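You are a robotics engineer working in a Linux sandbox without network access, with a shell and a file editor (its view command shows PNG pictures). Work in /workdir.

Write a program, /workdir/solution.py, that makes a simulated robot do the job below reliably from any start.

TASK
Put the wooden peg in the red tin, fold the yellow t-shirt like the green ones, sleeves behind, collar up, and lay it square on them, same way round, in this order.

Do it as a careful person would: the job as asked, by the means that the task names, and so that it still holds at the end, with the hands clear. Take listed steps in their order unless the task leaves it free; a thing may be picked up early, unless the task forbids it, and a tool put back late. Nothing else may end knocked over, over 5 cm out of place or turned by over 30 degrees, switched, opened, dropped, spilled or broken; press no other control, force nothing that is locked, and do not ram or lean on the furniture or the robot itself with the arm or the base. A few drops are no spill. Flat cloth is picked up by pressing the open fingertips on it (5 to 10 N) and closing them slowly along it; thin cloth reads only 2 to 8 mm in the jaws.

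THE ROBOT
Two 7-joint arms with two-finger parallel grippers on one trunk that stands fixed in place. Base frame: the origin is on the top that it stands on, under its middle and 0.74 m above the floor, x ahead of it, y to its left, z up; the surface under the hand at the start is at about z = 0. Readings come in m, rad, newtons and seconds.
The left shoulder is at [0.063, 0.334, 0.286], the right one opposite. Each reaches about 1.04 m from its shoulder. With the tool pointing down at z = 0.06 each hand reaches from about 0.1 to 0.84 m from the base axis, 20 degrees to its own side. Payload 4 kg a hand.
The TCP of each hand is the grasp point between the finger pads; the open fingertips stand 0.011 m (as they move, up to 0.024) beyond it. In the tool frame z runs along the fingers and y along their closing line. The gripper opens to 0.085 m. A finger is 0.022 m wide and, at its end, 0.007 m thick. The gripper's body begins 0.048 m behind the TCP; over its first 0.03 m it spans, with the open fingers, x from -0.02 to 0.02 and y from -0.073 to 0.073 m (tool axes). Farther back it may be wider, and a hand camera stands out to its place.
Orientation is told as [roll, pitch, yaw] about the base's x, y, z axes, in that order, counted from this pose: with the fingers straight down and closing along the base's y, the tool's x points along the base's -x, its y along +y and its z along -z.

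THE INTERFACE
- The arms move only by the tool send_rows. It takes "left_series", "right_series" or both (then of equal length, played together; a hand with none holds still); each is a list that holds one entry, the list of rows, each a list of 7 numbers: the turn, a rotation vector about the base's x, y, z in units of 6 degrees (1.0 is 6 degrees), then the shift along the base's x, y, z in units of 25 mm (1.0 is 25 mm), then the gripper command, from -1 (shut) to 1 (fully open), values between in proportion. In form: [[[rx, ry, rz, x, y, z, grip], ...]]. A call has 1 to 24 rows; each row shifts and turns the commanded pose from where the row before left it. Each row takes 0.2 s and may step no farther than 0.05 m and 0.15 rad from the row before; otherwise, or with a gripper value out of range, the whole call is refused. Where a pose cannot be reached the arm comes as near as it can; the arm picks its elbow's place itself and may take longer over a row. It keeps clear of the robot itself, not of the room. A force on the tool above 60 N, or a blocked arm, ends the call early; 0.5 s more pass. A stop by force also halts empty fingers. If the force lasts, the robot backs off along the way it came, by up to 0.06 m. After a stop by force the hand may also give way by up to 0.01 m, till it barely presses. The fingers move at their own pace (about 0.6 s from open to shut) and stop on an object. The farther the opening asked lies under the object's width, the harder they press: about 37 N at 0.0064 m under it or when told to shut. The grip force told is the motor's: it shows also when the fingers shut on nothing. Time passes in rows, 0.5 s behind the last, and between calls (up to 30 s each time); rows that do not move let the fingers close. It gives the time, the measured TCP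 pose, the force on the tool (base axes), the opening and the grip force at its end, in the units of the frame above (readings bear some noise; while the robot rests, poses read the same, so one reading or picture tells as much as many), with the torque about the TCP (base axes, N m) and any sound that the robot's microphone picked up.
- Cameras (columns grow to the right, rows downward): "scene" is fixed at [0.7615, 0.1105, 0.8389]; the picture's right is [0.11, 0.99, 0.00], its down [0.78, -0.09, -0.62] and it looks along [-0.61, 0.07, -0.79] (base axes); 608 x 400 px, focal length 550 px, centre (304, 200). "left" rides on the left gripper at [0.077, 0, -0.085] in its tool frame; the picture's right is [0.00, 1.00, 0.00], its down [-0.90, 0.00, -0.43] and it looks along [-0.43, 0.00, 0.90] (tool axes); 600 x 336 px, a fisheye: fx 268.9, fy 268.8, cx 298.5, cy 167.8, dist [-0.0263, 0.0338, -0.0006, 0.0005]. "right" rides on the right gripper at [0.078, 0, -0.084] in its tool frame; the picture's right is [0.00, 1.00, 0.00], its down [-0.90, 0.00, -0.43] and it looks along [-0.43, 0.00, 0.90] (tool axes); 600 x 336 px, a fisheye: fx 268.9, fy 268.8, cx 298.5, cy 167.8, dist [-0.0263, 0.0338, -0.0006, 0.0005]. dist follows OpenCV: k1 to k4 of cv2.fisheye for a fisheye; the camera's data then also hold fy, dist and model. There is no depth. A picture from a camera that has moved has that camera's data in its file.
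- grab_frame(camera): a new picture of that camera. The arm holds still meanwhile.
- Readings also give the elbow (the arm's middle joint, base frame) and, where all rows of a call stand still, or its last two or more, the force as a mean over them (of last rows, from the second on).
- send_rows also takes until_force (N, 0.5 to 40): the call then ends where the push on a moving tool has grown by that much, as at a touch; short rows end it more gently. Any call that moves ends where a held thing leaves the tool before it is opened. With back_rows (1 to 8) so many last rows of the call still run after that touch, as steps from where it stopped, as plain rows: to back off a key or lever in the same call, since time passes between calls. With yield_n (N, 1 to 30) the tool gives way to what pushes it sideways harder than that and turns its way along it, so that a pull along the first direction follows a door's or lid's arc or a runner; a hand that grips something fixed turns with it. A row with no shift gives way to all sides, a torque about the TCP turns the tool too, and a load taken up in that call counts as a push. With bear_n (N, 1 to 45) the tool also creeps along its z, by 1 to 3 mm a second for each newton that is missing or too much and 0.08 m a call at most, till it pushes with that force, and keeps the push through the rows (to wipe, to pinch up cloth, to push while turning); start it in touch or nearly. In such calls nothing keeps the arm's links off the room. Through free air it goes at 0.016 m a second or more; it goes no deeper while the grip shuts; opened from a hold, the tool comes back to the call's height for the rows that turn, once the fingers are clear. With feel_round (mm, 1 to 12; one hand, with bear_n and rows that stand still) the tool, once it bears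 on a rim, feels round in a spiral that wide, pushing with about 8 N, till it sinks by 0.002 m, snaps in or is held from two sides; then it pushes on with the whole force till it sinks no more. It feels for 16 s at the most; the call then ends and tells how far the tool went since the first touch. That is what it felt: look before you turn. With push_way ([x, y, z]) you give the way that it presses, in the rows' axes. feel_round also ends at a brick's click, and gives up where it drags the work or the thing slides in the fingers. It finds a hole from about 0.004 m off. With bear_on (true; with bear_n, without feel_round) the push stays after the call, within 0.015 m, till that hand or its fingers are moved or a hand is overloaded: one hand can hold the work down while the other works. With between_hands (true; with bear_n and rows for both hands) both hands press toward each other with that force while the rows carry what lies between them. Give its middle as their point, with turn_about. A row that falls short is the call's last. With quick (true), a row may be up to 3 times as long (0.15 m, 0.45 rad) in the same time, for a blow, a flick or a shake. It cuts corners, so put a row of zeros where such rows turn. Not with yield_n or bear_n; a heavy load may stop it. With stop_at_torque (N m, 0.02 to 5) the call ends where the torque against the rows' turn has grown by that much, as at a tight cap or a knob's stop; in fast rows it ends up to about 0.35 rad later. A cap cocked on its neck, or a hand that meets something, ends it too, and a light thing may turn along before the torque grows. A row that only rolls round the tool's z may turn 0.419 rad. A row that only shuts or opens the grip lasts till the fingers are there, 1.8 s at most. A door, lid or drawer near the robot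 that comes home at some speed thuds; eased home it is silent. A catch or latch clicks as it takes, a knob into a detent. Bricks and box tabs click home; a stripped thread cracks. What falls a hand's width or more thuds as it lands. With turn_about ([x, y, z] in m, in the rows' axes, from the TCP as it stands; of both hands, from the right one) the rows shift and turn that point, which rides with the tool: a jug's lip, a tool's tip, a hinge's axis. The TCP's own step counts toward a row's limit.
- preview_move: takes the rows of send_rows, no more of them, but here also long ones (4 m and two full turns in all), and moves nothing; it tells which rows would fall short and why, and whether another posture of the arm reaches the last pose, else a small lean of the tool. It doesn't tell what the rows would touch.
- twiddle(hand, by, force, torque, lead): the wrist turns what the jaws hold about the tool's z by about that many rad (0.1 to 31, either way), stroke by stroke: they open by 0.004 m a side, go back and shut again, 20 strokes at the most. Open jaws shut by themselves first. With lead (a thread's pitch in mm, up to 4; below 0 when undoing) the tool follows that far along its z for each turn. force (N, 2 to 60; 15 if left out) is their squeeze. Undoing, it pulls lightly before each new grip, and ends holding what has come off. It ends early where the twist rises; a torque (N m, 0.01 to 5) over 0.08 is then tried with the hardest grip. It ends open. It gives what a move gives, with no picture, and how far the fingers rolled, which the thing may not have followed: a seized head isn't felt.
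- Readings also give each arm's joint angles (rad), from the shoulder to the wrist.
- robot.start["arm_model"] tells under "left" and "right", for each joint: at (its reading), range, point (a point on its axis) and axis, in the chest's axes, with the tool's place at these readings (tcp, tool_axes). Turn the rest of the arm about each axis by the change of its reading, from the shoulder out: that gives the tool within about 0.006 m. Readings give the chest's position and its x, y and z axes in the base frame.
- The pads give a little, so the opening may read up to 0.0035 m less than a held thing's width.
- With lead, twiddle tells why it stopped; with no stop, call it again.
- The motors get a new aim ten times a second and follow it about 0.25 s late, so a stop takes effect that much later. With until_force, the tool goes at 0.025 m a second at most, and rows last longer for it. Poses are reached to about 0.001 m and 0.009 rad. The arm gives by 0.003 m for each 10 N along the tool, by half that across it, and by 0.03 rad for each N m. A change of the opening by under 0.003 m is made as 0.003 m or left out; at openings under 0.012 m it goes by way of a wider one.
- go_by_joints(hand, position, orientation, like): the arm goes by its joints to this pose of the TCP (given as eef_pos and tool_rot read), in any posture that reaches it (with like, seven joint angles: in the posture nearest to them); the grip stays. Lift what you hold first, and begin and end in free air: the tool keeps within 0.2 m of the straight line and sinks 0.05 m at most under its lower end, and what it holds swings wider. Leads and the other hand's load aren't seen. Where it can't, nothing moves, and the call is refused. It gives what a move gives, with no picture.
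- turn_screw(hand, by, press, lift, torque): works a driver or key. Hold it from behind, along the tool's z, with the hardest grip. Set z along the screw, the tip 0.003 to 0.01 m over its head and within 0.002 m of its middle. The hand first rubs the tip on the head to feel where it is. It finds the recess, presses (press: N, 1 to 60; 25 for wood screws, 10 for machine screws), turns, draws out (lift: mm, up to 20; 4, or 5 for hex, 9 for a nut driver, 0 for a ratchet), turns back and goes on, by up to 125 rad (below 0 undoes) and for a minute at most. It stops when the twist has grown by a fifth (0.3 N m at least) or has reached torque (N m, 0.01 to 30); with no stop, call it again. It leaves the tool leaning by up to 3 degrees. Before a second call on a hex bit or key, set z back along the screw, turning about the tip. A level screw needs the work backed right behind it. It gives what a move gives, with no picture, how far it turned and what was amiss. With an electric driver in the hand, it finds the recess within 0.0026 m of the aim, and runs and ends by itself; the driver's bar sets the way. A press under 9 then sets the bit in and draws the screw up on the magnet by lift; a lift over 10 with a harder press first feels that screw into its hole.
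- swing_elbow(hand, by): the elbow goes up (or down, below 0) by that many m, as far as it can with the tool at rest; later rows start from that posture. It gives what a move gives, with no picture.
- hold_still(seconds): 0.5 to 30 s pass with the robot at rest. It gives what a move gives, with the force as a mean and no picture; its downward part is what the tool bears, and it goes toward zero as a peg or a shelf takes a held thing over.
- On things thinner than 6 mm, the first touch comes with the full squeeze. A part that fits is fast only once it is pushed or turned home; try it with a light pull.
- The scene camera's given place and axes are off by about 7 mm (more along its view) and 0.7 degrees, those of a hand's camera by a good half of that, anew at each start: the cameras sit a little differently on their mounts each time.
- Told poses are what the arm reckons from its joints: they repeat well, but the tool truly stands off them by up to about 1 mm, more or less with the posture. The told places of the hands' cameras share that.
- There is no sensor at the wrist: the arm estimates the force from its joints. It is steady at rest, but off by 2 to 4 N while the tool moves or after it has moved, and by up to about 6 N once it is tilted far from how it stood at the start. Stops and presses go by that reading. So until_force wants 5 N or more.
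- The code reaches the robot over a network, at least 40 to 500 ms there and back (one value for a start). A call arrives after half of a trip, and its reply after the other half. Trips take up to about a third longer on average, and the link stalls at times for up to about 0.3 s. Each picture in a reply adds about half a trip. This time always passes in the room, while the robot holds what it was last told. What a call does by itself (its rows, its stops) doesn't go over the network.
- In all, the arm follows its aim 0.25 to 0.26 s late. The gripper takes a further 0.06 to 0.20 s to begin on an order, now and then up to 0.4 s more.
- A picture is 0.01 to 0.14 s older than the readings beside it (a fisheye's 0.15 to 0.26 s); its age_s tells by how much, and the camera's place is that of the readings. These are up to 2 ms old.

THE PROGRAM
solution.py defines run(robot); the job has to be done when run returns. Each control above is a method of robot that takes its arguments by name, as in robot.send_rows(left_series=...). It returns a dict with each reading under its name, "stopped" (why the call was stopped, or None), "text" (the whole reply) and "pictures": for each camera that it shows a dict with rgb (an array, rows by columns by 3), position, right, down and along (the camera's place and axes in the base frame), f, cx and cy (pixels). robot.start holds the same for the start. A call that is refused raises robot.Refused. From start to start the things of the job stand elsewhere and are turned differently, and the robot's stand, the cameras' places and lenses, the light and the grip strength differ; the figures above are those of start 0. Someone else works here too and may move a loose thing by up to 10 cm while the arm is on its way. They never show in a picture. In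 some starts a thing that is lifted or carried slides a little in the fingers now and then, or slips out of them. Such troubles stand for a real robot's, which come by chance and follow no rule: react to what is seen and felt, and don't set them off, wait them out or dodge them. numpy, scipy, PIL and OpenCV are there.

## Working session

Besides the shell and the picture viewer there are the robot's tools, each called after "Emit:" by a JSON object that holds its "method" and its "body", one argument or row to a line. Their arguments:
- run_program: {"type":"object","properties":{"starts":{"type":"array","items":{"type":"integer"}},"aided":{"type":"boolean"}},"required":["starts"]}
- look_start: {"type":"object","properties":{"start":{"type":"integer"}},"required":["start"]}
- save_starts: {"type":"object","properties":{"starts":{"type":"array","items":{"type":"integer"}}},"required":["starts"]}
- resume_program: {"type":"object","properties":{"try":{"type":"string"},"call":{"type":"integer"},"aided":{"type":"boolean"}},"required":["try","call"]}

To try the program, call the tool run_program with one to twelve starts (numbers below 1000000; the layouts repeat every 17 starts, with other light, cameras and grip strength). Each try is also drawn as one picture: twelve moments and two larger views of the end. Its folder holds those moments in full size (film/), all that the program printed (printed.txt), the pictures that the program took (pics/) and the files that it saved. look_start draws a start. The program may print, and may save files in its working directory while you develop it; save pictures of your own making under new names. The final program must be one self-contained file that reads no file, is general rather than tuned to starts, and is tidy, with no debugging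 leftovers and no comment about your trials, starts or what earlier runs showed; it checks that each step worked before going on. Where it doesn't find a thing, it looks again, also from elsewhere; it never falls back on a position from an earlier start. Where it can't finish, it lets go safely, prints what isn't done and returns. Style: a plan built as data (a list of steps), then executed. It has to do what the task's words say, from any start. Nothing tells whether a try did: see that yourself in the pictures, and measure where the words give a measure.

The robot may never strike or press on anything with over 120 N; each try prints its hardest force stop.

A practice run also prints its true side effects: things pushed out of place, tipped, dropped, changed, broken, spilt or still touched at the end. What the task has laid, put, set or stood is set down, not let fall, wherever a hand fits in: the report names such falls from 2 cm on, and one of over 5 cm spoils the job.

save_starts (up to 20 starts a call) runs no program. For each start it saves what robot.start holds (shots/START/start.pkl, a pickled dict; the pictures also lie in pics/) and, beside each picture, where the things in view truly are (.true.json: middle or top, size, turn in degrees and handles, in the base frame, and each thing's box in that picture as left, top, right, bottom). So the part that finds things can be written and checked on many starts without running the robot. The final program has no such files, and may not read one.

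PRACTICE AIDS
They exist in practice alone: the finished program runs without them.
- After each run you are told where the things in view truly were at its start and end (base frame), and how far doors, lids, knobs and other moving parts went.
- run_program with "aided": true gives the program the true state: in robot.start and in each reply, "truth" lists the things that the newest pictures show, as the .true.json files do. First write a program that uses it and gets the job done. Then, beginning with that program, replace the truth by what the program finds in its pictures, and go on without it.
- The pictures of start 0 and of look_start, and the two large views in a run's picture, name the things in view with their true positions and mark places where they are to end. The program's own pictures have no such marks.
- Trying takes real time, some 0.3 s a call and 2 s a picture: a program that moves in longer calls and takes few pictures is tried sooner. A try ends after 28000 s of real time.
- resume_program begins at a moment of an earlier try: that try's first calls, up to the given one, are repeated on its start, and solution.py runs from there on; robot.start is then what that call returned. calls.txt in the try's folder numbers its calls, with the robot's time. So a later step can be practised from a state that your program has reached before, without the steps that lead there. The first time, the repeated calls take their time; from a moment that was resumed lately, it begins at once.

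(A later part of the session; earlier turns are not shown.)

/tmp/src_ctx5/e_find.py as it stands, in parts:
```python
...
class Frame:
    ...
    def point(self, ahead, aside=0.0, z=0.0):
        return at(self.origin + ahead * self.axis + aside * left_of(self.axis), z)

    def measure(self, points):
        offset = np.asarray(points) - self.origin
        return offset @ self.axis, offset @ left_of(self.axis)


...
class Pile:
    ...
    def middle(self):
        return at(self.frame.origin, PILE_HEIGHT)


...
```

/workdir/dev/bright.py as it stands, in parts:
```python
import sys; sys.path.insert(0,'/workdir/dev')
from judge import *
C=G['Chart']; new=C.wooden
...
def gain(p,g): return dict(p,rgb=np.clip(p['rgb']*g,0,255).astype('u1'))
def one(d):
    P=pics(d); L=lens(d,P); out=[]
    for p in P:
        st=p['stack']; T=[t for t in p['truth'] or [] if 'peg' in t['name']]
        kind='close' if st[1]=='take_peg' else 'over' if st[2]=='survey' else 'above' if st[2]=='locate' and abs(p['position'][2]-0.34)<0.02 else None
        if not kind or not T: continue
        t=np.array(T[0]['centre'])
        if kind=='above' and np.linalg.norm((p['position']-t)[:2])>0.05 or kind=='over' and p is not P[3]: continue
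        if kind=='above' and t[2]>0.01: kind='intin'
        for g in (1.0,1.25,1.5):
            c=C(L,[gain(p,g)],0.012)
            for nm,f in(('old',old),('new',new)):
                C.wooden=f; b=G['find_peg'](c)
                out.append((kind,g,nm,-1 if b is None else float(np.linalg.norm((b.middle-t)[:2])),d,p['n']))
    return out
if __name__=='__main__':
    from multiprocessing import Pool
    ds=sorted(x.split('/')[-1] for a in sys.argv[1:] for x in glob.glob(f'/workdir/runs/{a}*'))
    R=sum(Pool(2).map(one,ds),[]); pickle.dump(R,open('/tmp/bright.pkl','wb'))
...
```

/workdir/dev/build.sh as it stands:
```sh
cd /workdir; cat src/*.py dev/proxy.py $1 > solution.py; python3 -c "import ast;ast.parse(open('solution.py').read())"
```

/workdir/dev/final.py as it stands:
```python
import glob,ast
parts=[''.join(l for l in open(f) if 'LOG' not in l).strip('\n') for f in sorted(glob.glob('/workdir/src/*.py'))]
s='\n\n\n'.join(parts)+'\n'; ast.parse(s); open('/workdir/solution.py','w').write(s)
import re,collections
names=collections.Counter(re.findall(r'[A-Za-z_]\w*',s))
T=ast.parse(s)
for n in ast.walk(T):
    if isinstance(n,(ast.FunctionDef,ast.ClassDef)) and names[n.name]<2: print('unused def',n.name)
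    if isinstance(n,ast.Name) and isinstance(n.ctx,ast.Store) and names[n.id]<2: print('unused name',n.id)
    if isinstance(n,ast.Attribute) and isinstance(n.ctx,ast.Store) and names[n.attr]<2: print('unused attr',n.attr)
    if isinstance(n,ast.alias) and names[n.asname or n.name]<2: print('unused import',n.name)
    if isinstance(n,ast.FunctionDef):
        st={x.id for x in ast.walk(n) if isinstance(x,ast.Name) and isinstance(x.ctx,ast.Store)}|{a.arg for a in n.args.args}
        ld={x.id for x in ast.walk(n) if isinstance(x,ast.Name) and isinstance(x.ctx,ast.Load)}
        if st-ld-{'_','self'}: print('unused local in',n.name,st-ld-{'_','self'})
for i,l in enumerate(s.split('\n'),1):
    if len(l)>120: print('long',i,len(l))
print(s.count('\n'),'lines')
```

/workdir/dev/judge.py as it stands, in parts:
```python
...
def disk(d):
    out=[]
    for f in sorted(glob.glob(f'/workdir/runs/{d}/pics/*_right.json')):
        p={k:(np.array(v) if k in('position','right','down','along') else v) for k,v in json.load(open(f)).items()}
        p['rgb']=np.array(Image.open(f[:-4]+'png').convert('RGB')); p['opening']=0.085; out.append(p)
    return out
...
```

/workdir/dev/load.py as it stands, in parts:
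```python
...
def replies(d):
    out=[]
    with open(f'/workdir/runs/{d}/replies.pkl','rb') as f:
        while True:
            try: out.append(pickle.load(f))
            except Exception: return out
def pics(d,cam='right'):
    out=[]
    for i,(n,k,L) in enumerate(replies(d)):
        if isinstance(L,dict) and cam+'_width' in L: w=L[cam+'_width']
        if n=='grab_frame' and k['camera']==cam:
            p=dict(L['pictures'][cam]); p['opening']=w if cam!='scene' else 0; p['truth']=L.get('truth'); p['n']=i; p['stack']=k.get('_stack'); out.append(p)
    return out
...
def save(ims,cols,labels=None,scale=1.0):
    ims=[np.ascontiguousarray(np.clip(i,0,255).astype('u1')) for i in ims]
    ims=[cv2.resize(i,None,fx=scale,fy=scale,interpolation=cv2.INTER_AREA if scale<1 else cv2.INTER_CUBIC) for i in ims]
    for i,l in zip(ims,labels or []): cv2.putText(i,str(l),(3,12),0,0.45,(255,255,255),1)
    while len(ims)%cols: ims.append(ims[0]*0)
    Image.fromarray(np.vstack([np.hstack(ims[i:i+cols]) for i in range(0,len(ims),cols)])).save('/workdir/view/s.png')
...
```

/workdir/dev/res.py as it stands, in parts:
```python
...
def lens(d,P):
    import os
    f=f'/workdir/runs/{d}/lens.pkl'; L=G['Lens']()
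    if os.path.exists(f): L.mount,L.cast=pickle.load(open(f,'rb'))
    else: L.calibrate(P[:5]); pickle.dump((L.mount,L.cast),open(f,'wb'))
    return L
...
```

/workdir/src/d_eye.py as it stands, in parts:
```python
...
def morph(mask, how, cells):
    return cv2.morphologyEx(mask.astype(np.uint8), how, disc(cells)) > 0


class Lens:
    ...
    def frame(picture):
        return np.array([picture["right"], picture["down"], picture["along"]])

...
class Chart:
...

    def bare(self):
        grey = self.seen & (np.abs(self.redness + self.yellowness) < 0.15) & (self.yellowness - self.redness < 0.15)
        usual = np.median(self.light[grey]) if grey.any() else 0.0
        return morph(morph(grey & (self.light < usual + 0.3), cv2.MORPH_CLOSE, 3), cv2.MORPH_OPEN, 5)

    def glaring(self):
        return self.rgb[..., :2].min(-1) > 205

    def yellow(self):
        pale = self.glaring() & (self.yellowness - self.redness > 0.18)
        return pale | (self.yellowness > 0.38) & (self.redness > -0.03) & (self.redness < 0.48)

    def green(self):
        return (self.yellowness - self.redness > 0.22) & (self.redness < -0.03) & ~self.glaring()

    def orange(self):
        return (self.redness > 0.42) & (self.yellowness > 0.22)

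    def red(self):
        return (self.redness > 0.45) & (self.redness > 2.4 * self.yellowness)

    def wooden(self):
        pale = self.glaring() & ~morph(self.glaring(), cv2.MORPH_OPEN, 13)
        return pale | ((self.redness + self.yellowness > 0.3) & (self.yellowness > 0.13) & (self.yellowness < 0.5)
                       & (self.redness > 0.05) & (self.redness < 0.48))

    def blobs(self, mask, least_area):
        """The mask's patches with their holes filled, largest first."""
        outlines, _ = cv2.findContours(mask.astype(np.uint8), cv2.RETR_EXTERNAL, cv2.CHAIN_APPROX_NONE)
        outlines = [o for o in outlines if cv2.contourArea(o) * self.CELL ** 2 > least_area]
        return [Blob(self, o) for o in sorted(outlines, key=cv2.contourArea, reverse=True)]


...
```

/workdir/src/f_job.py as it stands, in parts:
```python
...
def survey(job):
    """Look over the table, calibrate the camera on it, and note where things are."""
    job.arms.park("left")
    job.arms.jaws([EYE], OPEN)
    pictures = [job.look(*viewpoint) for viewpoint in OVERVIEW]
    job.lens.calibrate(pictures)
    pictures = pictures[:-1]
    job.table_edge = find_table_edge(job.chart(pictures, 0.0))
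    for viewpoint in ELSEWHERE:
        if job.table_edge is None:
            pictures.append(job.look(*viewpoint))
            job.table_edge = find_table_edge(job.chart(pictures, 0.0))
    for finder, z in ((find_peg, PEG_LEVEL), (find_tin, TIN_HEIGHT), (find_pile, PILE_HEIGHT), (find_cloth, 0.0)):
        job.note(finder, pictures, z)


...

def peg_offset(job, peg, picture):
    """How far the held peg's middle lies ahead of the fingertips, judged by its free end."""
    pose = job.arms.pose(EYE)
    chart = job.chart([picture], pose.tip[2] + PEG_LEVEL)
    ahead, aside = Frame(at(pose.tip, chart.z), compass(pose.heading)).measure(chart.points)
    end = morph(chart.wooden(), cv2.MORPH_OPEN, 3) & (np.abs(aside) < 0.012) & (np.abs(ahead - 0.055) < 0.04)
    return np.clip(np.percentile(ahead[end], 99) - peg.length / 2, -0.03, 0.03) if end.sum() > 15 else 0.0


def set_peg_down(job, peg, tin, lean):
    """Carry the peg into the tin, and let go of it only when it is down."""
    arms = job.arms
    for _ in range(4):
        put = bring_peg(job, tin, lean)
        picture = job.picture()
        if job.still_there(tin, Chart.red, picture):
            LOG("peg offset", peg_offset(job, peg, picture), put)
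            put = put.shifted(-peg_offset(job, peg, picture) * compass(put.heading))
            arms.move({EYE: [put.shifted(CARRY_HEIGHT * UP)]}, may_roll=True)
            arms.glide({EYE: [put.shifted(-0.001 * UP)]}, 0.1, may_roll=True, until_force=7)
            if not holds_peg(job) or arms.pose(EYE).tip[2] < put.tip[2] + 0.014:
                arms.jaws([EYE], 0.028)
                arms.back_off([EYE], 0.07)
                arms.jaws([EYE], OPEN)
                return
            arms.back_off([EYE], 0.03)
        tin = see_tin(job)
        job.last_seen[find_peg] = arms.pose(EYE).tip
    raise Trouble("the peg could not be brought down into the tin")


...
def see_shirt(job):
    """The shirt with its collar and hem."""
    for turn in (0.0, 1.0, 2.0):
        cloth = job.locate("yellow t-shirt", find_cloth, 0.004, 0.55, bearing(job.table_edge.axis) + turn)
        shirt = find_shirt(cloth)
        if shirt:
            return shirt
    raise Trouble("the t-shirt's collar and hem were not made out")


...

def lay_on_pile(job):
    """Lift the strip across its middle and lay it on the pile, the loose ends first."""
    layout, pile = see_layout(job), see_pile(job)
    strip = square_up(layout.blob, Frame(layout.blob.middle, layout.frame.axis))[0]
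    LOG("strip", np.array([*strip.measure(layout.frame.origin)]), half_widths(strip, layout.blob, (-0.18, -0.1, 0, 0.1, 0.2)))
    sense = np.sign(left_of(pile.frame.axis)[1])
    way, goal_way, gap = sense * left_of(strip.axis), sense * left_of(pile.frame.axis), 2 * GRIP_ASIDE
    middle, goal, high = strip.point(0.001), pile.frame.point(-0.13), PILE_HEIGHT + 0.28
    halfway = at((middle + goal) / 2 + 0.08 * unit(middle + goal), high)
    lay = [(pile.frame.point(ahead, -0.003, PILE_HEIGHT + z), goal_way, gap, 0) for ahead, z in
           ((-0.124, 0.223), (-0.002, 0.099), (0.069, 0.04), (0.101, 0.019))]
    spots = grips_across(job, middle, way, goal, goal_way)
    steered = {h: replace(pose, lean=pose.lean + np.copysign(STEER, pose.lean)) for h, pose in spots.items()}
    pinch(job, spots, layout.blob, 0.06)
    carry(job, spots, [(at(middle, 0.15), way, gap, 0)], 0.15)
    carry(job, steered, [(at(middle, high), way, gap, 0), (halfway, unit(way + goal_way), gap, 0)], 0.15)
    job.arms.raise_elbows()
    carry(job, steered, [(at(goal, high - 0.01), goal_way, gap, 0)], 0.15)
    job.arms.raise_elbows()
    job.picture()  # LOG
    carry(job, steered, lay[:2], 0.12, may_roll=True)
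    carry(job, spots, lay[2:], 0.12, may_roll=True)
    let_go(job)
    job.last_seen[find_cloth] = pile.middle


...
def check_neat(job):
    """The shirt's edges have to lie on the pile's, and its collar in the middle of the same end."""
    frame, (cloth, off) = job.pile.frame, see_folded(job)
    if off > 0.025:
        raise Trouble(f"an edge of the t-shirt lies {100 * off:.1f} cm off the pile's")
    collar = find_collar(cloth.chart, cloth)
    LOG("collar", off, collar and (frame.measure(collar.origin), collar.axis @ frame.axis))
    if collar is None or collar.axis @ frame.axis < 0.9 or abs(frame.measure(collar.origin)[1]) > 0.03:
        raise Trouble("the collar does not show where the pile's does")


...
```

```bash
cd /workdir; cat > dev/bright2.py <<'E'
import sys; sys.path.insert(0,'/workdir/dev')
from bright import *
import warnings; warnings.simplefilter('ignore')
def tryf(f):
    try: return f()
    except (G['Trouble'],ValueError): return None
def measures(L,p,step):
    z=p['position'][2]
    if abs(z-0.34)<0.02:
        b=G['find_tin'](C(L,[p],0.04)); return 'tin',b and b.middle[:2]
    if abs(z-0.55)<0.03:
        b=G['find_cloth'](C(L,[p],0.004)); s=b and tryf(lambda:G['find_shirt'](b))
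        return 'shirt',s and np.concatenate([s.collar.origin[:2],s.hem[1].origin[:2],s.hem[-1].origin[:2]])
    if step:
        c=C(L,[p],0.06); b=G['find_cloth'](c); k=b and G['find_collar'](c,b); return 'folded',k and np.concatenate([b.middle[:2],k.origin[:2]])
    q=tryf(lambda:G['find_pile'](C(L,[p],0.04))); return 'pile',q and np.concatenate([q.middle[:2],q.frame.point(0.12)[:2]])
def one(d):
    P=pics(d); L=lens(d,P); out=[]; laid=False
    for p in P:
        st=p['stack']; laid|=st[1]=='lay_on_pile'
        if st[1]=='set_peg_down':
            R=replies(d)[p['n']-1][2]; job=G['Job'].__new__(G['Job']); job.lens=L; job.arms=G['Arms'](type('R',(),{'start':replies(d)[0][2]})); job.arms.now=R; o=[]
            for g,f in((1,old),(1,new),(1.3,new)): C.wooden=f; o.append(G['peg_offset'](job,type('P',(),{'length':0.104}),gain(p,g)))
            out+=[('pegoffset',1,abs(o[1]-o[0]),d),('pegoffset',1.3,abs(o[2]-o[0]),d)]
        if st[2]!='locate': continue
        kind,base=measures(L,p,laid)
        if base is None: continue
        for g in(0.7,1.3):
            m=measures(L,gain(p,g),laid)[1]; out.append((kind,g,-1 if m is None else np.abs(m-base).max(),d,p['n']))
    e0=G['find_table_edge'](C(L,P[:4],0))
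    for g in(0.7,1.3):
        e=G['find_table_edge'](C(L,[gain(p,g) for p in P[:4]],0)); out.append(('edge',g,-1 if e is None else abs(e0.measure(e.point(0,0.2))[0]),d))
    return out
if __name__=='__main__':
    from multiprocessing import Pool
    d='022_start70022'; P=disk(d)[1:]; L=lens(d,P); print([(lambda b:b and b.middle[:2].round(3).tolist())(G['find_peg'](C(L,[p],0.012))) for p in P[6:14]])
    ds=sorted(x.split('/')[-1] for a in sys.argv[1:] for x in glob.glob(f'/workdir/runs/{a}*'))
    R=sum(Pool(2).map(one,ds),[]); pickle.dump(R,open('/tmp/bright2.pkl','wb'))
    for k in sorted({r[:2] for r in R}):
        e=np.array([r[2] for r in R if r[:2]==k]); print(k,f'miss {(e<0).sum()}/{len(e)} >6mm {(e>0.006).sum()} max {1000*e.max():.0f}')
E
timeout 570 python3 dev/bright2.py 014 019 2>&1 | tail -16
```

```text
[[0.279, 0.137], [0.514, 0.178], [0.281, 0.14], [0.28, 0.137], [0.279, 0.14], [0.281, 0.141], [0.279, 0.137], [0.279, 0.139]]
('edge', 0.7) miss 0/24 >6mm 0 max 0
('edge', 1.3) miss 0/24 >6mm 2 max 211
('folded', 0.7) miss 0/35 >6mm 0 max 3
('folded', 1.3) miss 0/35 >6mm 0 max 2
('pegoffset', 1) miss 0/23 >6mm 0 max 1
('pegoffset', 1.3) miss 0/23 >6mm 0 max 1
('pile', 0.7) miss 0/46 >6mm 0 max 1
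('pile', 1.3) miss 0/46 >6mm 0 max 3
('shirt', 0.7) miss 0/117 >6mm 3 max 11
('shirt', 1.3) miss 26/117 >6mm 1 max 7
('tin', 0.7) miss 0/80 >6mm 0 max 0
('tin', 1.3) miss 0/80 >6mm 0 max 0
```

```bash
cd /workdir; python3 - <<'E'
p='src/d_eye.py'; s=open(p).read()
s=s.replace('''        pale = self.glaring() & ~morph(self.glaring(), cv2.MORPH_OPEN, 13)
''','''        pale = self.glaring() & ~morph(self.glaring(), cv2.MORPH_OPEN, 13) & (self.rgb[..., 0] + 4 > self.rgb[..., 1])
''')
open(p,'w').write(s)
E
cat > /tmp/t.py <<'E'
import sys; sys.path.insert(0,'/workdir/dev')
from bright2 import *
d='022_start70022'; P=disk(d)[1:]; L=lens(d,P); print([(lambda b:b and b.middle[:2].round(3).tolist())(G['find_peg'](C(L,[p],0.012))) for p in P[7:14:3]])
R=pickle.load(open('/tmp/bright2.pkl','rb')); print([r for r in R if r[0]=='edge' and r[2]>0.006])
def lev(L,p):
    c=C(L,[p],0.004); b=G['find_cloth'](c); return b and int(np.median(c.rgb[b.mask][:,1]))
ok=[];bad=[];ims=[]
for d in sorted({r[3] for r in R if r[0]=='shirt'}):
    P={p['n']:p for p in pics(d)}; L=lens(d,None)
    for r in R:
        if r[:2]==('shirt',1.3) and r[3]==d:
            p=P[r[4]]; (bad if r[2]<0 else ok).append(lev(L,p))
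            if r[2]<0 and len(ims)<6 and (not ims or last!=d):
                last=d; c=C(L,[gain(p,1.3)],0.004); ij=((p['position'][:2]-c.ORIGIN)/0.002).astype(int); cut=lambda a:a[max(ij[0]-165,0):,max(ij[1]-165,0):][:330,:330]
                m=np.stack([c.orange(),c.yellow(),c.green()],-1).astype('u1')*255; ims+=[cut(c.rgb),cut(m)]
print('native level of ok',np.percentile(ok,[0,50,90,100]),'of missed',sorted(bad)); save(ims,6,scale=0.68)
E
python3 /tmp/t.py
```

```text
[[0.278, 0.141], [0.279, 0.14], [0.279, 0.139]]
[('edge', 1.3, np.float64(0.2106334462917844), '014_start106'), ('edge', 1.3, np.float64(0.06968316346323167), '014_start112')]
native level of ok [168. 206. 223. 245.] of missed [208, 216, 220, 220, 221, 222, 224, 224, 229, 229, 229, 230, 231, 234, 234, 237, 237, 237, 239, 243, 244, 248, 251, 254, 254, 254]
```

View /workdir/view/s.png

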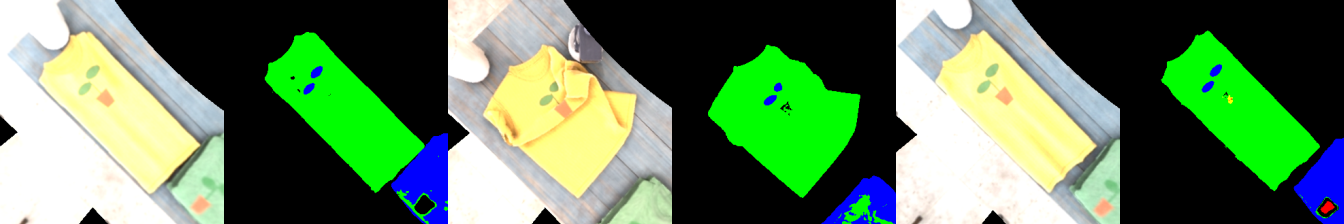

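```bash
cd /workdir; python3 - <<'E'
p='src/d_eye.py'; s=open(p).read()
a=s.index("    def bare(self):"); b=s.index("    def blobs(self")
s=s[:a]+'''    def bare(self):
        grey = (self.seen & (np.abs(self.redness + self.yellowness) < 0.15) & (self.yellowness - self.redness < 0.15)
                & (self.rgb.min(-1) < 235))
        usual = np.median(self.light[grey]) if grey.any() else 0.0
        return morph(morph(grey & (self.light < usual + 0.3), cv2.MORPH_CLOSE, 3), cv2.MORPH_OPEN, 5)

    def glaring(self):
        """Where too much light has washed out a warm colour."""
        red, green = self.rgb[..., 0], self.rgb[..., 1]
        return (green > 205) & (red > green - 4)

    def yellow(self):
        pale = self.glaring() & (self.yellowness - self.redness > 0.18)
        return pale | (self.yellowness > 0.38) & (self.redness > -0.03) & (self.redness < 0.48)

    def green(self):
        return (self.yellowness - self.redness > 0.22) & (self.redness < -0.03) & ~self.glaring()

    def orange(self):
        pale = (self.rgb[..., 0] > 245) & (self.redness > 0.2) & (self.yellowness < 1.6 * self.redness)
        return (pale | (self.redness > 0.42)) & (self.yellowness > 0.22)

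    def red(self):
        return (self.redness > 0.45) & (self.redness > 2.4 * self.yellowness)

    def wooden(self):
        pale = self.glaring() & ~morph(self.glaring(), cv2.MORPH_OPEN, 13)
        return pale | ((self.redness + self.yellowness > 0.3) & (self.yellowness > 0.13) & (self.yellowness < 0.5)
                       & (self.redness > 0.05) & (self.redness < 0.48))

'''+s[b:]
open(p,'w').write(s)
E
timeout 570 python3 dev/bright2.py 014 019 2>&1 | tail -14
```

```text
[[0.279, 0.137], [0.278, 0.141], [0.281, 0.14], [0.28, 0.137], [0.279, 0.14], [0.281, 0.141], [0.279, 0.137], [0.279, 0.139]]
('edge', 0.7) miss 0/24 >6mm 0 max 1
('edge', 1.3) miss 0/24 >6mm 0 max 1
('folded', 0.7) miss 0/35 >6mm 0 max 3
('folded', 1.3) miss 0/35 >6mm 0 max 2
('pegoffset', 1) miss 0/23 >6mm 0 max 1
('pegoffset', 1.3) miss 0/23 >6mm 0 max 1
('pile', 0.7) miss 0/46 >6mm 0 max 1
('pile', 1.3) miss 0/46 >6mm 0 max 2
('shirt', 0.7) miss 0/117 >6mm 3 max 11
('shirt', 1.3) miss 4/117 >6mm 4 max 7
('tin', 0.7) miss 0/80 >6mm 0 max 0
('tin', 1.3) miss 0/80 >6mm 0 max 0
```

```bash
cd /workdir; cat > dev/regress.py <<'E'
# old (run 022) against current perception, on the unchanged pictures of many tries
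import sys; sys.path.insert(0,'/workdir/dev')
import judge, bright2 as B
from judge import *
O={'__name__':'__main__'}; exec(open('/tmp/solution_022.py').read(),O); N=dict(B.G)
def use(g): B.G=g; B.C=g['Chart']
def one(d):
    P=disk(d)[1:]; L=lens(d,P); out=[]
    for i,p in enumerate(P):
        z=p['position'][2]
        if i<5 or min(abs(z-h) for h in(0.34,0.45,0.55))>0.015: continue
        r=[]
        for g in(O,N):
            B.G=g; B.C=g['Chart']; k,m=B.measures(L,p,i>=len(P)-2); r.append(m)
            if k=='tin': b=g['find_peg'](g['Chart'](L,[p],0.012)); r[-1]=None if m is None and b is None else np.concatenate([np.zeros(2) if m is None else m,np.zeros(2) if b is None else b.middle[:2]])
        if r[0] is None and r[1] is None: continue
        out.append((k,'gained' if r[0] is None else 'lost' if r[1] is None else 'moved' if np.abs(r[0]-r[1]).max()>0.004 else 'same',d[9:],i))
    e=[g['find_table_edge'](g['Chart'](L,P[:4],0)) for g in(O,N)]
    out.append(('edge','same' if abs(e[0].measure(e[1].point(0,0.2))[0])<0.003 else 'moved',d[9:],0))
    return out
if __name__=='__main__':
    from multiprocessing import Pool; import collections
    ds=sorted(x.split('/')[-1] for a in sys.argv[1:] for x in glob.glob(f'/workdir/runs/{a}*'))
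    R=sum(Pool(2).map(one,ds),[]); print(collections.Counter(r[:2] for r in R)); print([r for r in R if r[1]!='same'])
E
timeout 575 python3 dev/regress.py 013 014 019 020 022 2>&1 | tail -8
```

```text
Counter({('shirt', 'same'): 292, ('tin', 'same'): 274, ('pile', 'same'): 116, ('folded', 'same'): 85, ('edge', 'same'): 60})
[]
```

```bash
cd /workdir; sh dev/build.sh; timeout 500 python3 dev/fake.py 17 | tail -3; python3 dev/final.py; cp solution.py /tmp/solution_023.py; python3 -c "print([s%17 for s in [412334,412335,412336,412337,412338,412339,412340,412341,412342,412343,412344]])"
```

```text
Done: the peg is in the tin and the t-shirt lies folded on the pile.
unused def run
1220 lines
[16, 0, 1, 2, 3, 4, 5, 6, 7, 8, 9]
```

Emit:
{"method": "run_program", "body": {
  "starts": [70022,412334,412335,412336,412337,412338,412339,412340,412341,412342,412343,412344]
}}

```text
start 70022: the program ran to its end; ended at 314 s after 132 calls; force stops 0; side effects: none; picture: runs/023_start70022/film.png
truly, at the start (base frame, m): wooden peg middle [0.278, 0.133, 0.008], turned 107.0 degrees; tin top [0.286, 0.332, 0.004], turned 43.0 degrees; yellow gardening t-shirt middle [0.243, -0.131, 0.011], its own corners (two of the hem, then the upper outer ends) [[0.503, -0.087, 0.004], [0.205, 0.093, 0.002], [0.166, -0.035, 0.001], [0.244, -0.3, 0.019]], the middle of its top edge [0.093, -0.217, 0.002], 62% lying open; case roof middle [0.707, 0.368, 0.045], turned 45.0 degrees; leaflet middle [0.609, 0.579, 0.133], turned 45.0 degrees; folded green t-shirt middle [0.545, 0.113, 0.031], turned 48.0 degrees; red tin middle [0.286, 0.332, 0.02], turned 43.0 degrees; folded green t-shirt middle [0.543, 0.108, 0.01], turned 45.0 degrees; pothos cutting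 middle [0.781, 0.237, 0.052], turned 45.0 degrees; mint cutting middle [0.859, 0.315, 0.056], turned 45.0 degrees
truly, at the end (base frame, m): wooden peg middle [0.291, 0.333, 0.012], turned 133.0 degrees; tin top [0.286, 0.332, 0.004], turned 43.0 degrees; yellow gardening t-shirt middle [0.549, 0.11, 0.055], its own corners (two of the hem, then the upper outer ends) [[0.459, 0.154, 0.046], [0.493, 0.19, 0.06], [0.495, 0.135, 0.068], [0.52, 0.148, 0.05]], the middle of its top edge [0.461, 0.199, 0.04], 29% lying open; folded green t-shirt middle [0.545, 0.113, 0.031], turned 48.0 degrees; folded green t-shirt middle [0.543, 0.108, 0.01], turned 45.0 degrees
Done: the peg is in the tin and the t-shirt lies folded on the pile.

start 412334: the program ran to its end; ended at 330 s after 133 calls; force stops 0; side effects: none; picture: runs/023_start412334/film.png
truly, at the start (base frame, m): wooden peg middle [0.278, 0.133, 0.008], turned 107.0 degrees; tin top [0.286, 0.332, 0.004], turned 43.0 degrees; yellow gardening t-shirt middle [0.243, -0.131, 0.011], its own corners (two of the hem, then the upper outer ends) [[0.503, -0.087, 0.004], [0.205, 0.093, 0.002], [0.166, -0.035, 0.001], [0.244, -0.3, 0.019]], the middle of its top edge [0.093, -0.217, 0.002], 62% lying open; folded green t-shirt middle [0.545, 0.113, 0.031], turned 48.0 degrees; folded green t-shirt middle [0.543, 0.108, 0.01], turned 45.0 degrees; red tin middle [0.286, 0.332, 0.02], turned 43.0 degrees; case roof middle [0.707, 0.368, 0.045], turned 45.0 degrees
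truly, at the end (base frame, m): wooden peg middle [0.287, 0.333, 0.012], turned 135.0 degrees; tin top [0.286, 0.332, 0.004], turned 43.0 degrees; yellow gardening t-shirt middle [0.552, 0.11, 0.054], its own corners (two of the hem, then the upper outer ends) [[0.437, 0.144, 0.047], [0.502, 0.228, 0.046], [0.495, 0.127, 0.059], [0.521, 0.149, 0.047]], the middle of its top edge [0.47, 0.202, 0.043], 28% lying open; folded green t-shirt middle [0.545, 0.113, 0.031], turned 48.0 degrees; folded green t-shirt middle [0.543, 0.108, 0.01], turned 45.0 degrees
Done: the peg is in the tin and the t-shirt lies folded on the pile.

start 412335: the program ran to its end; ended at 336 s after 131 calls; force stops 0; side effects: none; picture: runs/023_start412335/film.png
truly, at the start (base frame, m): wooden peg middle [0.297, 0.252, 0.008], turned -31.0 degrees; tin top [0.368, 0.364, 0.004], turned 47.0 degrees; yellow gardening t-shirt middle [0.229, -0.096, 0.011], its own corners (two of the hem, then the upper outer ends) [[0.492, -0.066, 0.004], [0.204, 0.131, 0.002], [0.158, 0.005, 0.001], [0.221, -0.265, 0.019]], the middle of its top edge [0.075, -0.173, 0.002], 62% lying open; folded green t-shirt middle [0.517, 0.162, 0.031], turned 48.0 degrees; folded green t-shirt middle [0.515, 0.157, 0.01], turned 45.0 degrees; red tin middle [0.368, 0.364, 0.02], turned 47.0 degrees; leaflet middle [0.609, 0.65, 0.133], turned 45.0 degrees; case roof middle [0.707, 0.439, 0.045], turned 45.0 degrees
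truly, at the end (base frame, m): wooden peg middle [0.368, 0.367, 0.012], turned -43.0 degrees; tin top [0.366, 0.362, 0.004], turned 47.0 degrees; yellow gardening t-shirt middle [0.522, 0.151, 0.054], its own corners (two of the hem, then the upper outer ends) [[0.417, 0.195, 0.046], [0.472, 0.256, 0.053], [0.46, 0.159, 0.066], [0.499, 0.197, 0.047]], the middle of its top edge [0.434, 0.234, 0.044], 27% lying open; folded green t-shirt middle [0.518, 0.162, 0.031], turned 48.0 degrees; folded green t-shirt middle [0.515, 0.157, 0.01], turned 45.0 degrees; red tin middle [0.366, 0.362, 0.02], turned 47.0 degrees
Done: the peg is in the tin and the t-shirt lies folded on the pile.

start 412336: the program ran to its end; ended at 366 s after 131 calls; force stops 0; side effects: none; picture: runs/023_start412336/film.png
truly, at the start (base frame, m): wooden peg middle [0.298, 0.261, 0.008], turned 156.0 degrees; tin top [0.361, 0.405, 0.004], turned 57.0 degrees; yellow gardening t-shirt middle [0.228, -0.094, 0.011], its own corners (two of the hem, then the upper outer ends) [[0.491, -0.066, 0.004], [0.204, 0.133, 0.002], [0.157, 0.007, 0.001], [0.219, -0.262, 0.019]], the middle of its top edge [0.074, -0.17, 0.002], 62% lying open; red tin middle [0.361, 0.405, 0.02], turned 57.0 degrees; folded green t-shirt middle [0.568, 0.207, 0.031], turned 44.0 degrees; folded green t-shirt middle [0.569, 0.203, 0.01], turned 41.0 degrees; leaflet middle [0.609, 0.65, 0.133], turned 45.0 degrees
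truly, at the end (base frame, m): wooden peg middle [0.364, 0.412, 0.012], turned 147.0 degrees; tin top [0.359, 0.403, 0.004], turned 57.0 degrees; yellow gardening t-shirt middle [0.576, 0.2, 0.055], its own corners (two of the hem, then the upper outer ends) [[0.483, 0.255, 0.049], [0.531, 0.288, 0.061], [0.516, 0.222, 0.052], [0.525, 0.214, 0.049]], the middle of its top edge [0.499, 0.297, 0.043], 28% lying open; folded green t-shirt middle [0.568, 0.207, 0.031], turned 44.0 degrees; folded green t-shirt middle [0.569, 0.203, 0.01], turned 41.0 degrees; pothos cutting middle [0.781, 0.308, 0.052], turned 45.0 degrees; red tin middle [0.359, 0.403, 0.02], turned 57.0 degrees
Done: the peg is in the tin and the t-shirt lies folded on the pile.

start 412337: the program ran to its end; ended at 328 s after 132 calls; force stops 0; side effects: none; picture: runs/023_start412337/film.png
truly, at the start (base frame, m): wooden peg middle [0.279, 0.239, 0.008], turned 105.0 degrees; tin top [0.363, 0.405, 0.004], turned 50.0 degrees; yellow gardening t-shirt middle [0.204, -0.094, 0.011], its own corners (two of the hem, then the upper outer ends) [[0.468, -0.081, 0.004], [0.192, 0.133, 0.002], [0.138, 0.01, 0.001], [0.185, -0.262, 0.019]], the middle of its top edge [0.045, -0.162, 0.002], 62% lying open; red tin middle [0.363, 0.405, 0.02], turned 50.0 degrees; leaflet middle [0.609, 0.65, 0.133], turned 45.0 degrees; case roof middle [0.707, 0.439, 0.045], turned 45.0 degrees; folded green t-shirt middle [0.537, 0.174, 0.031], turned 46.0 degrees; folded green t-shirt middle [0.536, 0.169, 0.01], turned 44.0 degrees; pothos cutting middle [0.781, 0.308, 0.052], turned 45.0 degrees
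truly, at the end (base frame, m): wooden peg middle [0.364, 0.407, 0.012], turned 140.0 degrees; tin top [0.359, 0.4, 0.004], turned 50.0 degrees; yellow gardening t-shirt middle [0.54, 0.166, 0.055], its own corners (two of the hem, then the upper outer ends) [[0.437, 0.202, 0.048], [0.503, 0.24, 0.064], [0.488, 0.19, 0.057], [0.505, 0.202, 0.051]], the middle of its top edge [0.454, 0.25, 0.043], 28% lying open; folded green t-shirt middle [0.537, 0.174, 0.031], turned 46.0 degrees; folded green t-shirt middle [0.536, 0.169, 0.01], turned 44.0 degrees
Done: the peg is in the tin and the t-shirt lies folded on the pile.

start 412338: the program ran to its end; ended at 352 s after 132 calls; force stops 0; side effects: none; picture: runs/023_start412338/film.png
truly, at the start (base frame, m): wooden peg middle [0.239, 0.291, 0.008], turned -147.0 degrees; tin top [0.329, 0.404, 0.004], turned 41.0 degrees; yellow gardening t-shirt middle [0.221, -0.095, 0.011], its own corners (two of the hem, then the upper outer ends) [[0.483, -0.058, 0.004], [0.19, 0.131, 0.002], [0.147, 0.004, 0.001], [0.218, -0.264, 0.019]], the middle of its top edge [0.07, -0.177, 0.002], 62% lying open; folded green t-shirt middle [0.496, 0.148, 0.031], turned 47.0 degrees; folded green t-shirt middle [0.495, 0.143, 0.01], turned 44.0 degrees; red tin middle [0.329, 0.404, 0.02], turned 41.0 degrees; leaflet middle [0.609, 0.65, 0.133], turned 45.0 degrees; case roof middle [0.707, 0.439, 0.045], turned 45.0 degrees
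truly, at the end (base frame, m): wooden peg middle [0.331, 0.407, 0.012], turned -48.0 degrees; tin top [0.329, 0.404, 0.004], turned 41.0 degrees; yellow gardening t-shirt middle [0.5, 0.14, 0.054], its own corners (two of the hem, then the upper outer ends) [[0.395, 0.185, 0.047], [0.472, 0.268, 0.047], [0.456, 0.172, 0.053], [0.454, 0.163, 0.048]], the middle of its top edge [0.414, 0.224, 0.043], 28% lying open; folded green t-shirt middle [0.496, 0.148, 0.031], turned 47.0 degrees; folded green t-shirt middle [0.495, 0.143, 0.01], turned 44.0 degrees
Done: the peg is in the tin and the t-shirt lies folded on the pile.

start 412339: the program ran to its end; ended at 321 s after 132 calls; force stops 0; side effects: none; picture: runs/023_start412339/film.png
truly, at the start (base frame, m): wooden peg middle [0.222, 0.266, 0.008], turned 131.0 degrees; tin top [0.354, 0.384, 0.004], turned 64.0 degrees; yellow gardening t-shirt middle [0.188, -0.077, 0.011], its own corners (two of the hem, then the upper outer ends) [[0.448, -0.026, 0.004], [0.145, 0.147, 0.002], [0.109, 0.018, 0.001], [0.194, -0.245, 0.019]], the middle of its top edge [0.041, -0.166, 0.002], 62% lying open; leaflet middle [0.609, 0.65, 0.133], turned 45.0 degrees; folded green t-shirt middle [0.524, 0.17, 0.031], turned 45.0 degrees; red tin middle [0.354, 0.384, 0.02], turned 64.0 degrees; folded green t-shirt middle [0.524, 0.166, 0.01], turned 42.0 degrees; case roof middle [0.707, 0.438, 0.045], turned 45.0 degrees
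truly, at the end (base frame, m): wooden peg middle [0.356, 0.39, 0.012], turned 154.0 degrees; tin top [0.354, 0.382, 0.004], turned 64.0 degrees; yellow gardening t-shirt middle [0.529, 0.161, 0.054], its own corners (two of the hem, then the upper outer ends) [[0.432, 0.192, 0.053], [0.506, 0.282, 0.046], [0.479, 0.187, 0.058], [0.491, 0.19, 0.046]], the middle of its top edge [0.455, 0.257, 0.043], 29% lying open; folded green t-shirt middle [0.524, 0.17, 0.031], turned 45.0 degrees; folded green t-shirt middle [0.524, 0.166, 0.01], turned 42.0 degrees; red tin middle [0.354, 0.382, 0.02], turned 64.0 degrees
Done: the peg is in the tin and the t-shirt lies folded on the pile.

start 412340: the program ran to its end; ended at 311 s after 133 calls; force stops 0; side effects: none; picture: runs/023_start412340/film.png
truly, at the start (base frame, m): wooden peg middle [0.308, 0.214, 0.008], turned 62.0 degrees; tin top [0.392, 0.355, 0.004], turned 37.0 degrees; yellow gardening t-shirt middle [0.236, -0.095, 0.011], its own corners (two of the hem, then the upper outer ends) [[0.496, -0.046, 0.004], [0.194, 0.129, 0.002], [0.158, 0.0, 0.001], [0.241, -0.264, 0.019]], the middle of its top edge [0.089, -0.184, 0.002], 62% lying open; red tin middle [0.392, 0.355, 0.02], turned 37.0 degrees; folded green t-shirt middle [0.525, 0.164, 0.031], turned 47.0 degrees; leaflet middle [0.609, 0.65, 0.133], turned 45.0 degrees; folded green t-shirt middle [0.524, 0.159, 0.01], turned 45.0 degrees; case roof middle [0.707, 0.439, 0.045], turned 45.0 degrees
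truly, at the end (base frame, m): wooden peg middle [0.395, 0.359, 0.012], turned 127.0 degrees; tin top [0.392, 0.355, 0.004], turned 37.0 degrees; yellow gardening t-shirt middle [0.531, 0.161, 0.054], its own corners (two of the hem, then the upper outer ends) [[0.44, 0.201, 0.051], [0.505, 0.288, 0.045], [0.457, 0.184, 0.059], [0.503, 0.203, 0.046]], the middle of its top edge [0.44, 0.241, 0.043], 27% lying open; folded green t-shirt middle [0.525, 0.164, 0.031], turned 47.0 degrees; folded green t-shirt middle [0.524, 0.159, 0.01], turned 45.0 degrees; red tin middle [0.392, 0.355, 0.02], turned 37.0 degrees
Done: the peg is in the tin and the t-shirt lies folded on the pile.

start 412341: the program ran to its end; ended at 344 s after 128 calls; force stops 0; side effects: none; picture: runs/023_start412341/film.png
truly, at the start (base frame, m): wooden peg middle [0.161, 0.187, 0.008], turned -120.0 degrees; tin top [0.005, 0.218, 0.004], turned 87.0 degrees; yellow gardening t-shirt middle [0.311, -0.14, 0.011], its own corners (two of the hem, then the upper outer ends) [[0.476, 0.067, 0.004], [0.133, 0.002, 0.002], [0.19, -0.12, 0.001], [0.426, -0.264, 0.019]], the middle of its top edge [0.258, -0.304, 0.002], 62% lying open; pothos cutting middle [0.435, 0.57, 0.052], turned 90.0 degrees; folded green t-shirt middle [0.351, 0.319, 0.031], turned 89.0 degrees; folded green t-shirt middle [0.353, 0.317, 0.01], turned 87.0 degrees; mint cutting middle [0.435, 0.68, 0.056], turned 90.0 degrees; case roof middle [0.29, 0.61, 0.045], turned 90.0 degrees
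truly, at the end (base frame, m): wooden peg middle [0.003, 0.226, 0.012], turned -3.0 degrees; tin top [0.005, 0.219, 0.004], turned 87.0 degrees; yellow gardening t-shirt middle [0.363, 0.321, 0.054], its own corners (two of the hem, then the upper outer ends) [[0.263, 0.291, 0.048], [0.263, 0.381, 0.046], [0.301, 0.309, 0.067], [0.319, 0.332, 0.046]], the middle of its top edge [0.244, 0.33, 0.043], 27% lying open; folded green t-shirt middle [0.351, 0.319, 0.031], turned 89.0 degrees; folded green t-shirt middle [0.353, 0.317, 0.01], turned 87.0 degrees; pothos cutting middle [0.435, 0.57, 0.052], turned 90.0 degrees
Done: the peg is in the tin and the t-shirt lies folded on the pile.

start 412342: the program ran to its end; ended at 332 s after 135 calls; force stops 0; side effects: none; picture: runs/023_start412342/film.png
truly, at the start (base frame, m): wooden peg middle [0.247, 0.271, 0.008], turned 140.0 degrees; tin top [0.365, 0.349, 0.004], turned 48.0 degrees; yellow gardening t-shirt middle [0.194, -0.088, 0.011], its own corners (two of the hem, then the upper outer ends) [[0.459, -0.072, 0.004], [0.181, 0.14, 0.002], [0.129, 0.016, 0.001], [0.178, -0.256, 0.019]], the middle of its top edge [0.037, -0.157, 0.002], 62% lying open; red tin middle [0.365, 0.349, 0.02], turned 48.0 degrees; folded green t-shirt middle [0.569, 0.145, 0.031], turned 47.0 degrees; folded green t-shirt middle [0.568, 0.14, 0.01], turned 44.0 degrees; leaflet middle [0.644, 0.615, 0.133], turned 45.0 degrees; case roof middle [0.742, 0.403, 0.045], turned 45.0 degrees
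truly, at the end (base frame, m): wooden peg middle [0.366, 0.354, 0.012], turned 138.0 degrees; tin top [0.365, 0.349, 0.004], turned 48.0 degrees; yellow gardening t-shirt middle [0.572, 0.138, 0.054], its own corners (two of the hem, then the upper outer ends) [[0.47, 0.182, 0.048], [0.529, 0.264, 0.046], [0.543, 0.163, 0.069], [0.534, 0.184, 0.054]], the middle of its top edge [0.489, 0.229, 0.043], 28% lying open; folded green t-shirt middle [0.569, 0.145, 0.031], turned 47.0 degrees; folded green t-shirt middle [0.568, 0.14, 0.01], turned 44.0 degrees; red tin middle [0.365, 0.349, 0.02], turned 48.0 degrees
Done: the peg is in the tin and the t-shirt lies folded on the pile.

start 412343: the program ran to its end; ended at 335 s after 131 calls; force stops 0; side effects: none; picture: runs/023_start412343/film.png
truly, at the start (base frame, m): wooden peg middle [0.173, 0.259, 0.008], turned 149.0 degrees; tin top [0.372, 0.391, 0.004], turned 63.0 degrees; yellow gardening t-shirt middle [0.195, -0.076, 0.011], its own corners (two of the hem, then the upper outer ends) [[0.449, -0.001, 0.004], [0.13, 0.142, 0.002], [0.107, 0.01, 0.001], [0.217, -0.244, 0.019]], the middle of its top edge [0.057, -0.18, 0.002], 62% lying open; leaflet middle [0.609, 0.65, 0.133], turned 45.0 degrees; folded green t-shirt middle [0.548, 0.187, 0.031], turned 46.0 degrees; red tin middle [0.372, 0.391, 0.02], turned 63.0 degrees; folded green t-shirt middle [0.548, 0.182, 0.01], turned 44.0 degrees; case roof middle [0.707, 0.439, 0.045], turned 45.0 degrees
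truly, at the end (base frame, m): wooden peg middle [0.371, 0.397, 0.012], turned 153.0 degrees; tin top [0.371, 0.391, 0.004], turned 63.0 degrees; yellow gardening t-shirt middle [0.551, 0.181, 0.055], its own corners (two of the hem, then the upper outer ends) [[0.454, 0.217, 0.055], [0.535, 0.301, 0.045], [0.5, 0.201, 0.057], [0.528, 0.22, 0.047]], the middle of its top edge [0.47, 0.269, 0.043], 28% lying open; folded green t-shirt middle [0.548, 0.187, 0.031], turned 46.0 degrees; folded green t-shirt middle [0.548, 0.182, 0.01], turned 44.0 degrees; red tin middle [0.371, 0.391, 0.02], turned 63.0 degrees
Done: the peg is in the tin and the t-shirt lies folded on the pile.

start 412344: the program ran to its end; ended at 322 s after 133 calls; force stops 0; side effects: none; picture: runs/023_start412344/film.png
truly, at the start (base frame, m): wooden peg middle [0.234, 0.288, 0.008], turned 171.0 degrees; tin top [0.371, 0.335, 0.004], turned 47.0 degrees; yellow gardening t-shirt middle [0.191, -0.09, 0.011], its own corners (two of the hem, then the upper outer ends) [[0.455, -0.071, 0.004], [0.175, 0.137, 0.002], [0.124, 0.013, 0.001], [0.176, -0.258, 0.019]], the middle of its top edge [0.034, -0.161, 0.002], 62% lying open; leaflet middle [0.609, 0.65, 0.133], turned 45.0 degrees; case roof middle [0.707, 0.438, 0.045], turned 45.0 degrees; red tin middle [0.371, 0.335, 0.02], turned 47.0 degrees; folded green t-shirt middle [0.553, 0.198, 0.031], turned 48.0 degrees; folded green t-shirt middle [0.552, 0.194, 0.01], turned 45.0 degrees; mint cutting middle [0.859, 0.385, 0.056], turned 45.0 degrees; cuttings case base middle [0.898, 0.615, 0.075], turned 45.0 degrees
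truly, at the end (base frame, m): wooden peg middle [0.373, 0.336, 0.012], turned 137.0 degrees; tin top [0.371, 0.335, 0.004], turned 46.0 degrees; yellow gardening t-shirt middle [0.558, 0.189, 0.055], its own corners (two of the hem, then the upper outer ends) [[0.453, 0.226, 0.046], [0.566, 0.321, 0.047], [0.508, 0.207, 0.054], [0.512, 0.203, 0.055]], the middle of its top edge [0.476, 0.279, 0.043], 28% lying open; folded green t-shirt middle [0.553, 0.198, 0.031], turned 48.0 degrees; folded green t-shirt middle [0.552, 0.194, 0.01], turned 45.0 degrees; red tin middle [0.371, 0.335, 0.02], turned 46.0 degrees; pothos cutting middle [0.781, 0.308, 0.052], turned 45.0 degrees
Done: the peg is in the tin and the t-shirt lies folded on the pile.
```

```bash
cd /workdir; python3 dev/judge.py 023 2>&1 | cut -c1-118
```

```text
412334 past edges(collar,fold,l,r) mm [1, 2, -2, 6] size diff [3, 4] turn -1.1 collar aside 15 full 0.89 mount 0.005
412335 past edges(collar,fold,l,r) mm [-5, 3, 4, -4] size diff [-2, 0] turn 0.8 collar aside -3 full 0.88 mount 0.015
412336 past edges(collar,fold,l,r) mm [0, 4, -4, 5] size diff [4, 1] turn -1.7 collar aside 13 full 0.90 mount 0.008
412337 past edges(collar,fold,l,r) mm [1, -1, 12, 4] size diff [0, 16] turn 1.7 collar aside -2 full 0.87 mount 0.004
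412338 past edges(collar,fold,l,r) mm [-2, 3, 7, -2] size diff [1, 5] turn 0.4 collar aside -3 full 0.90 mount 0.006
412339 past edges(collar,fold,l,r) mm [0, 1, 6, 3] size diff [1, 9] turn 0.2 collar aside 11 full 0.89 mount 0.007
412340 past edges(collar,fold,l,r) mm [3, 0, 0, 7] size diff [3, 7] turn -1.7 collar aside -3 full 0.86 mount 0.006
412341 past edges(collar,fold,l,r) mm [-6, 10, -5, 7] size diff [4, 2] turn -0.6 collar aside 12 full 0.88 mount 0.006
412342 past edges(collar,fold,l,r) mm [4, -3, 7, 4] size diff [1, 11] turn 0.5 collar aside 8 full 0.89 mount 0.006
412343 past edges(collar,fold,l,r) mm [0, 2, 6, -3] size diff [2, 3] turn 1.2 collar aside 3 full 0.91 mount 0.005
412344 past edges(collar,fold,l,r) mm [2, 2, 7, 10] size diff [4, 17] turn -3.0 collar aside 8 full 0.86 mount 0.009
70022 past edges(collar,fold,l,r) mm [8, -3, -1, 4] size diff [5, 3] turn 2.2 collar aside 10 full 0.90 mount 0.007
```

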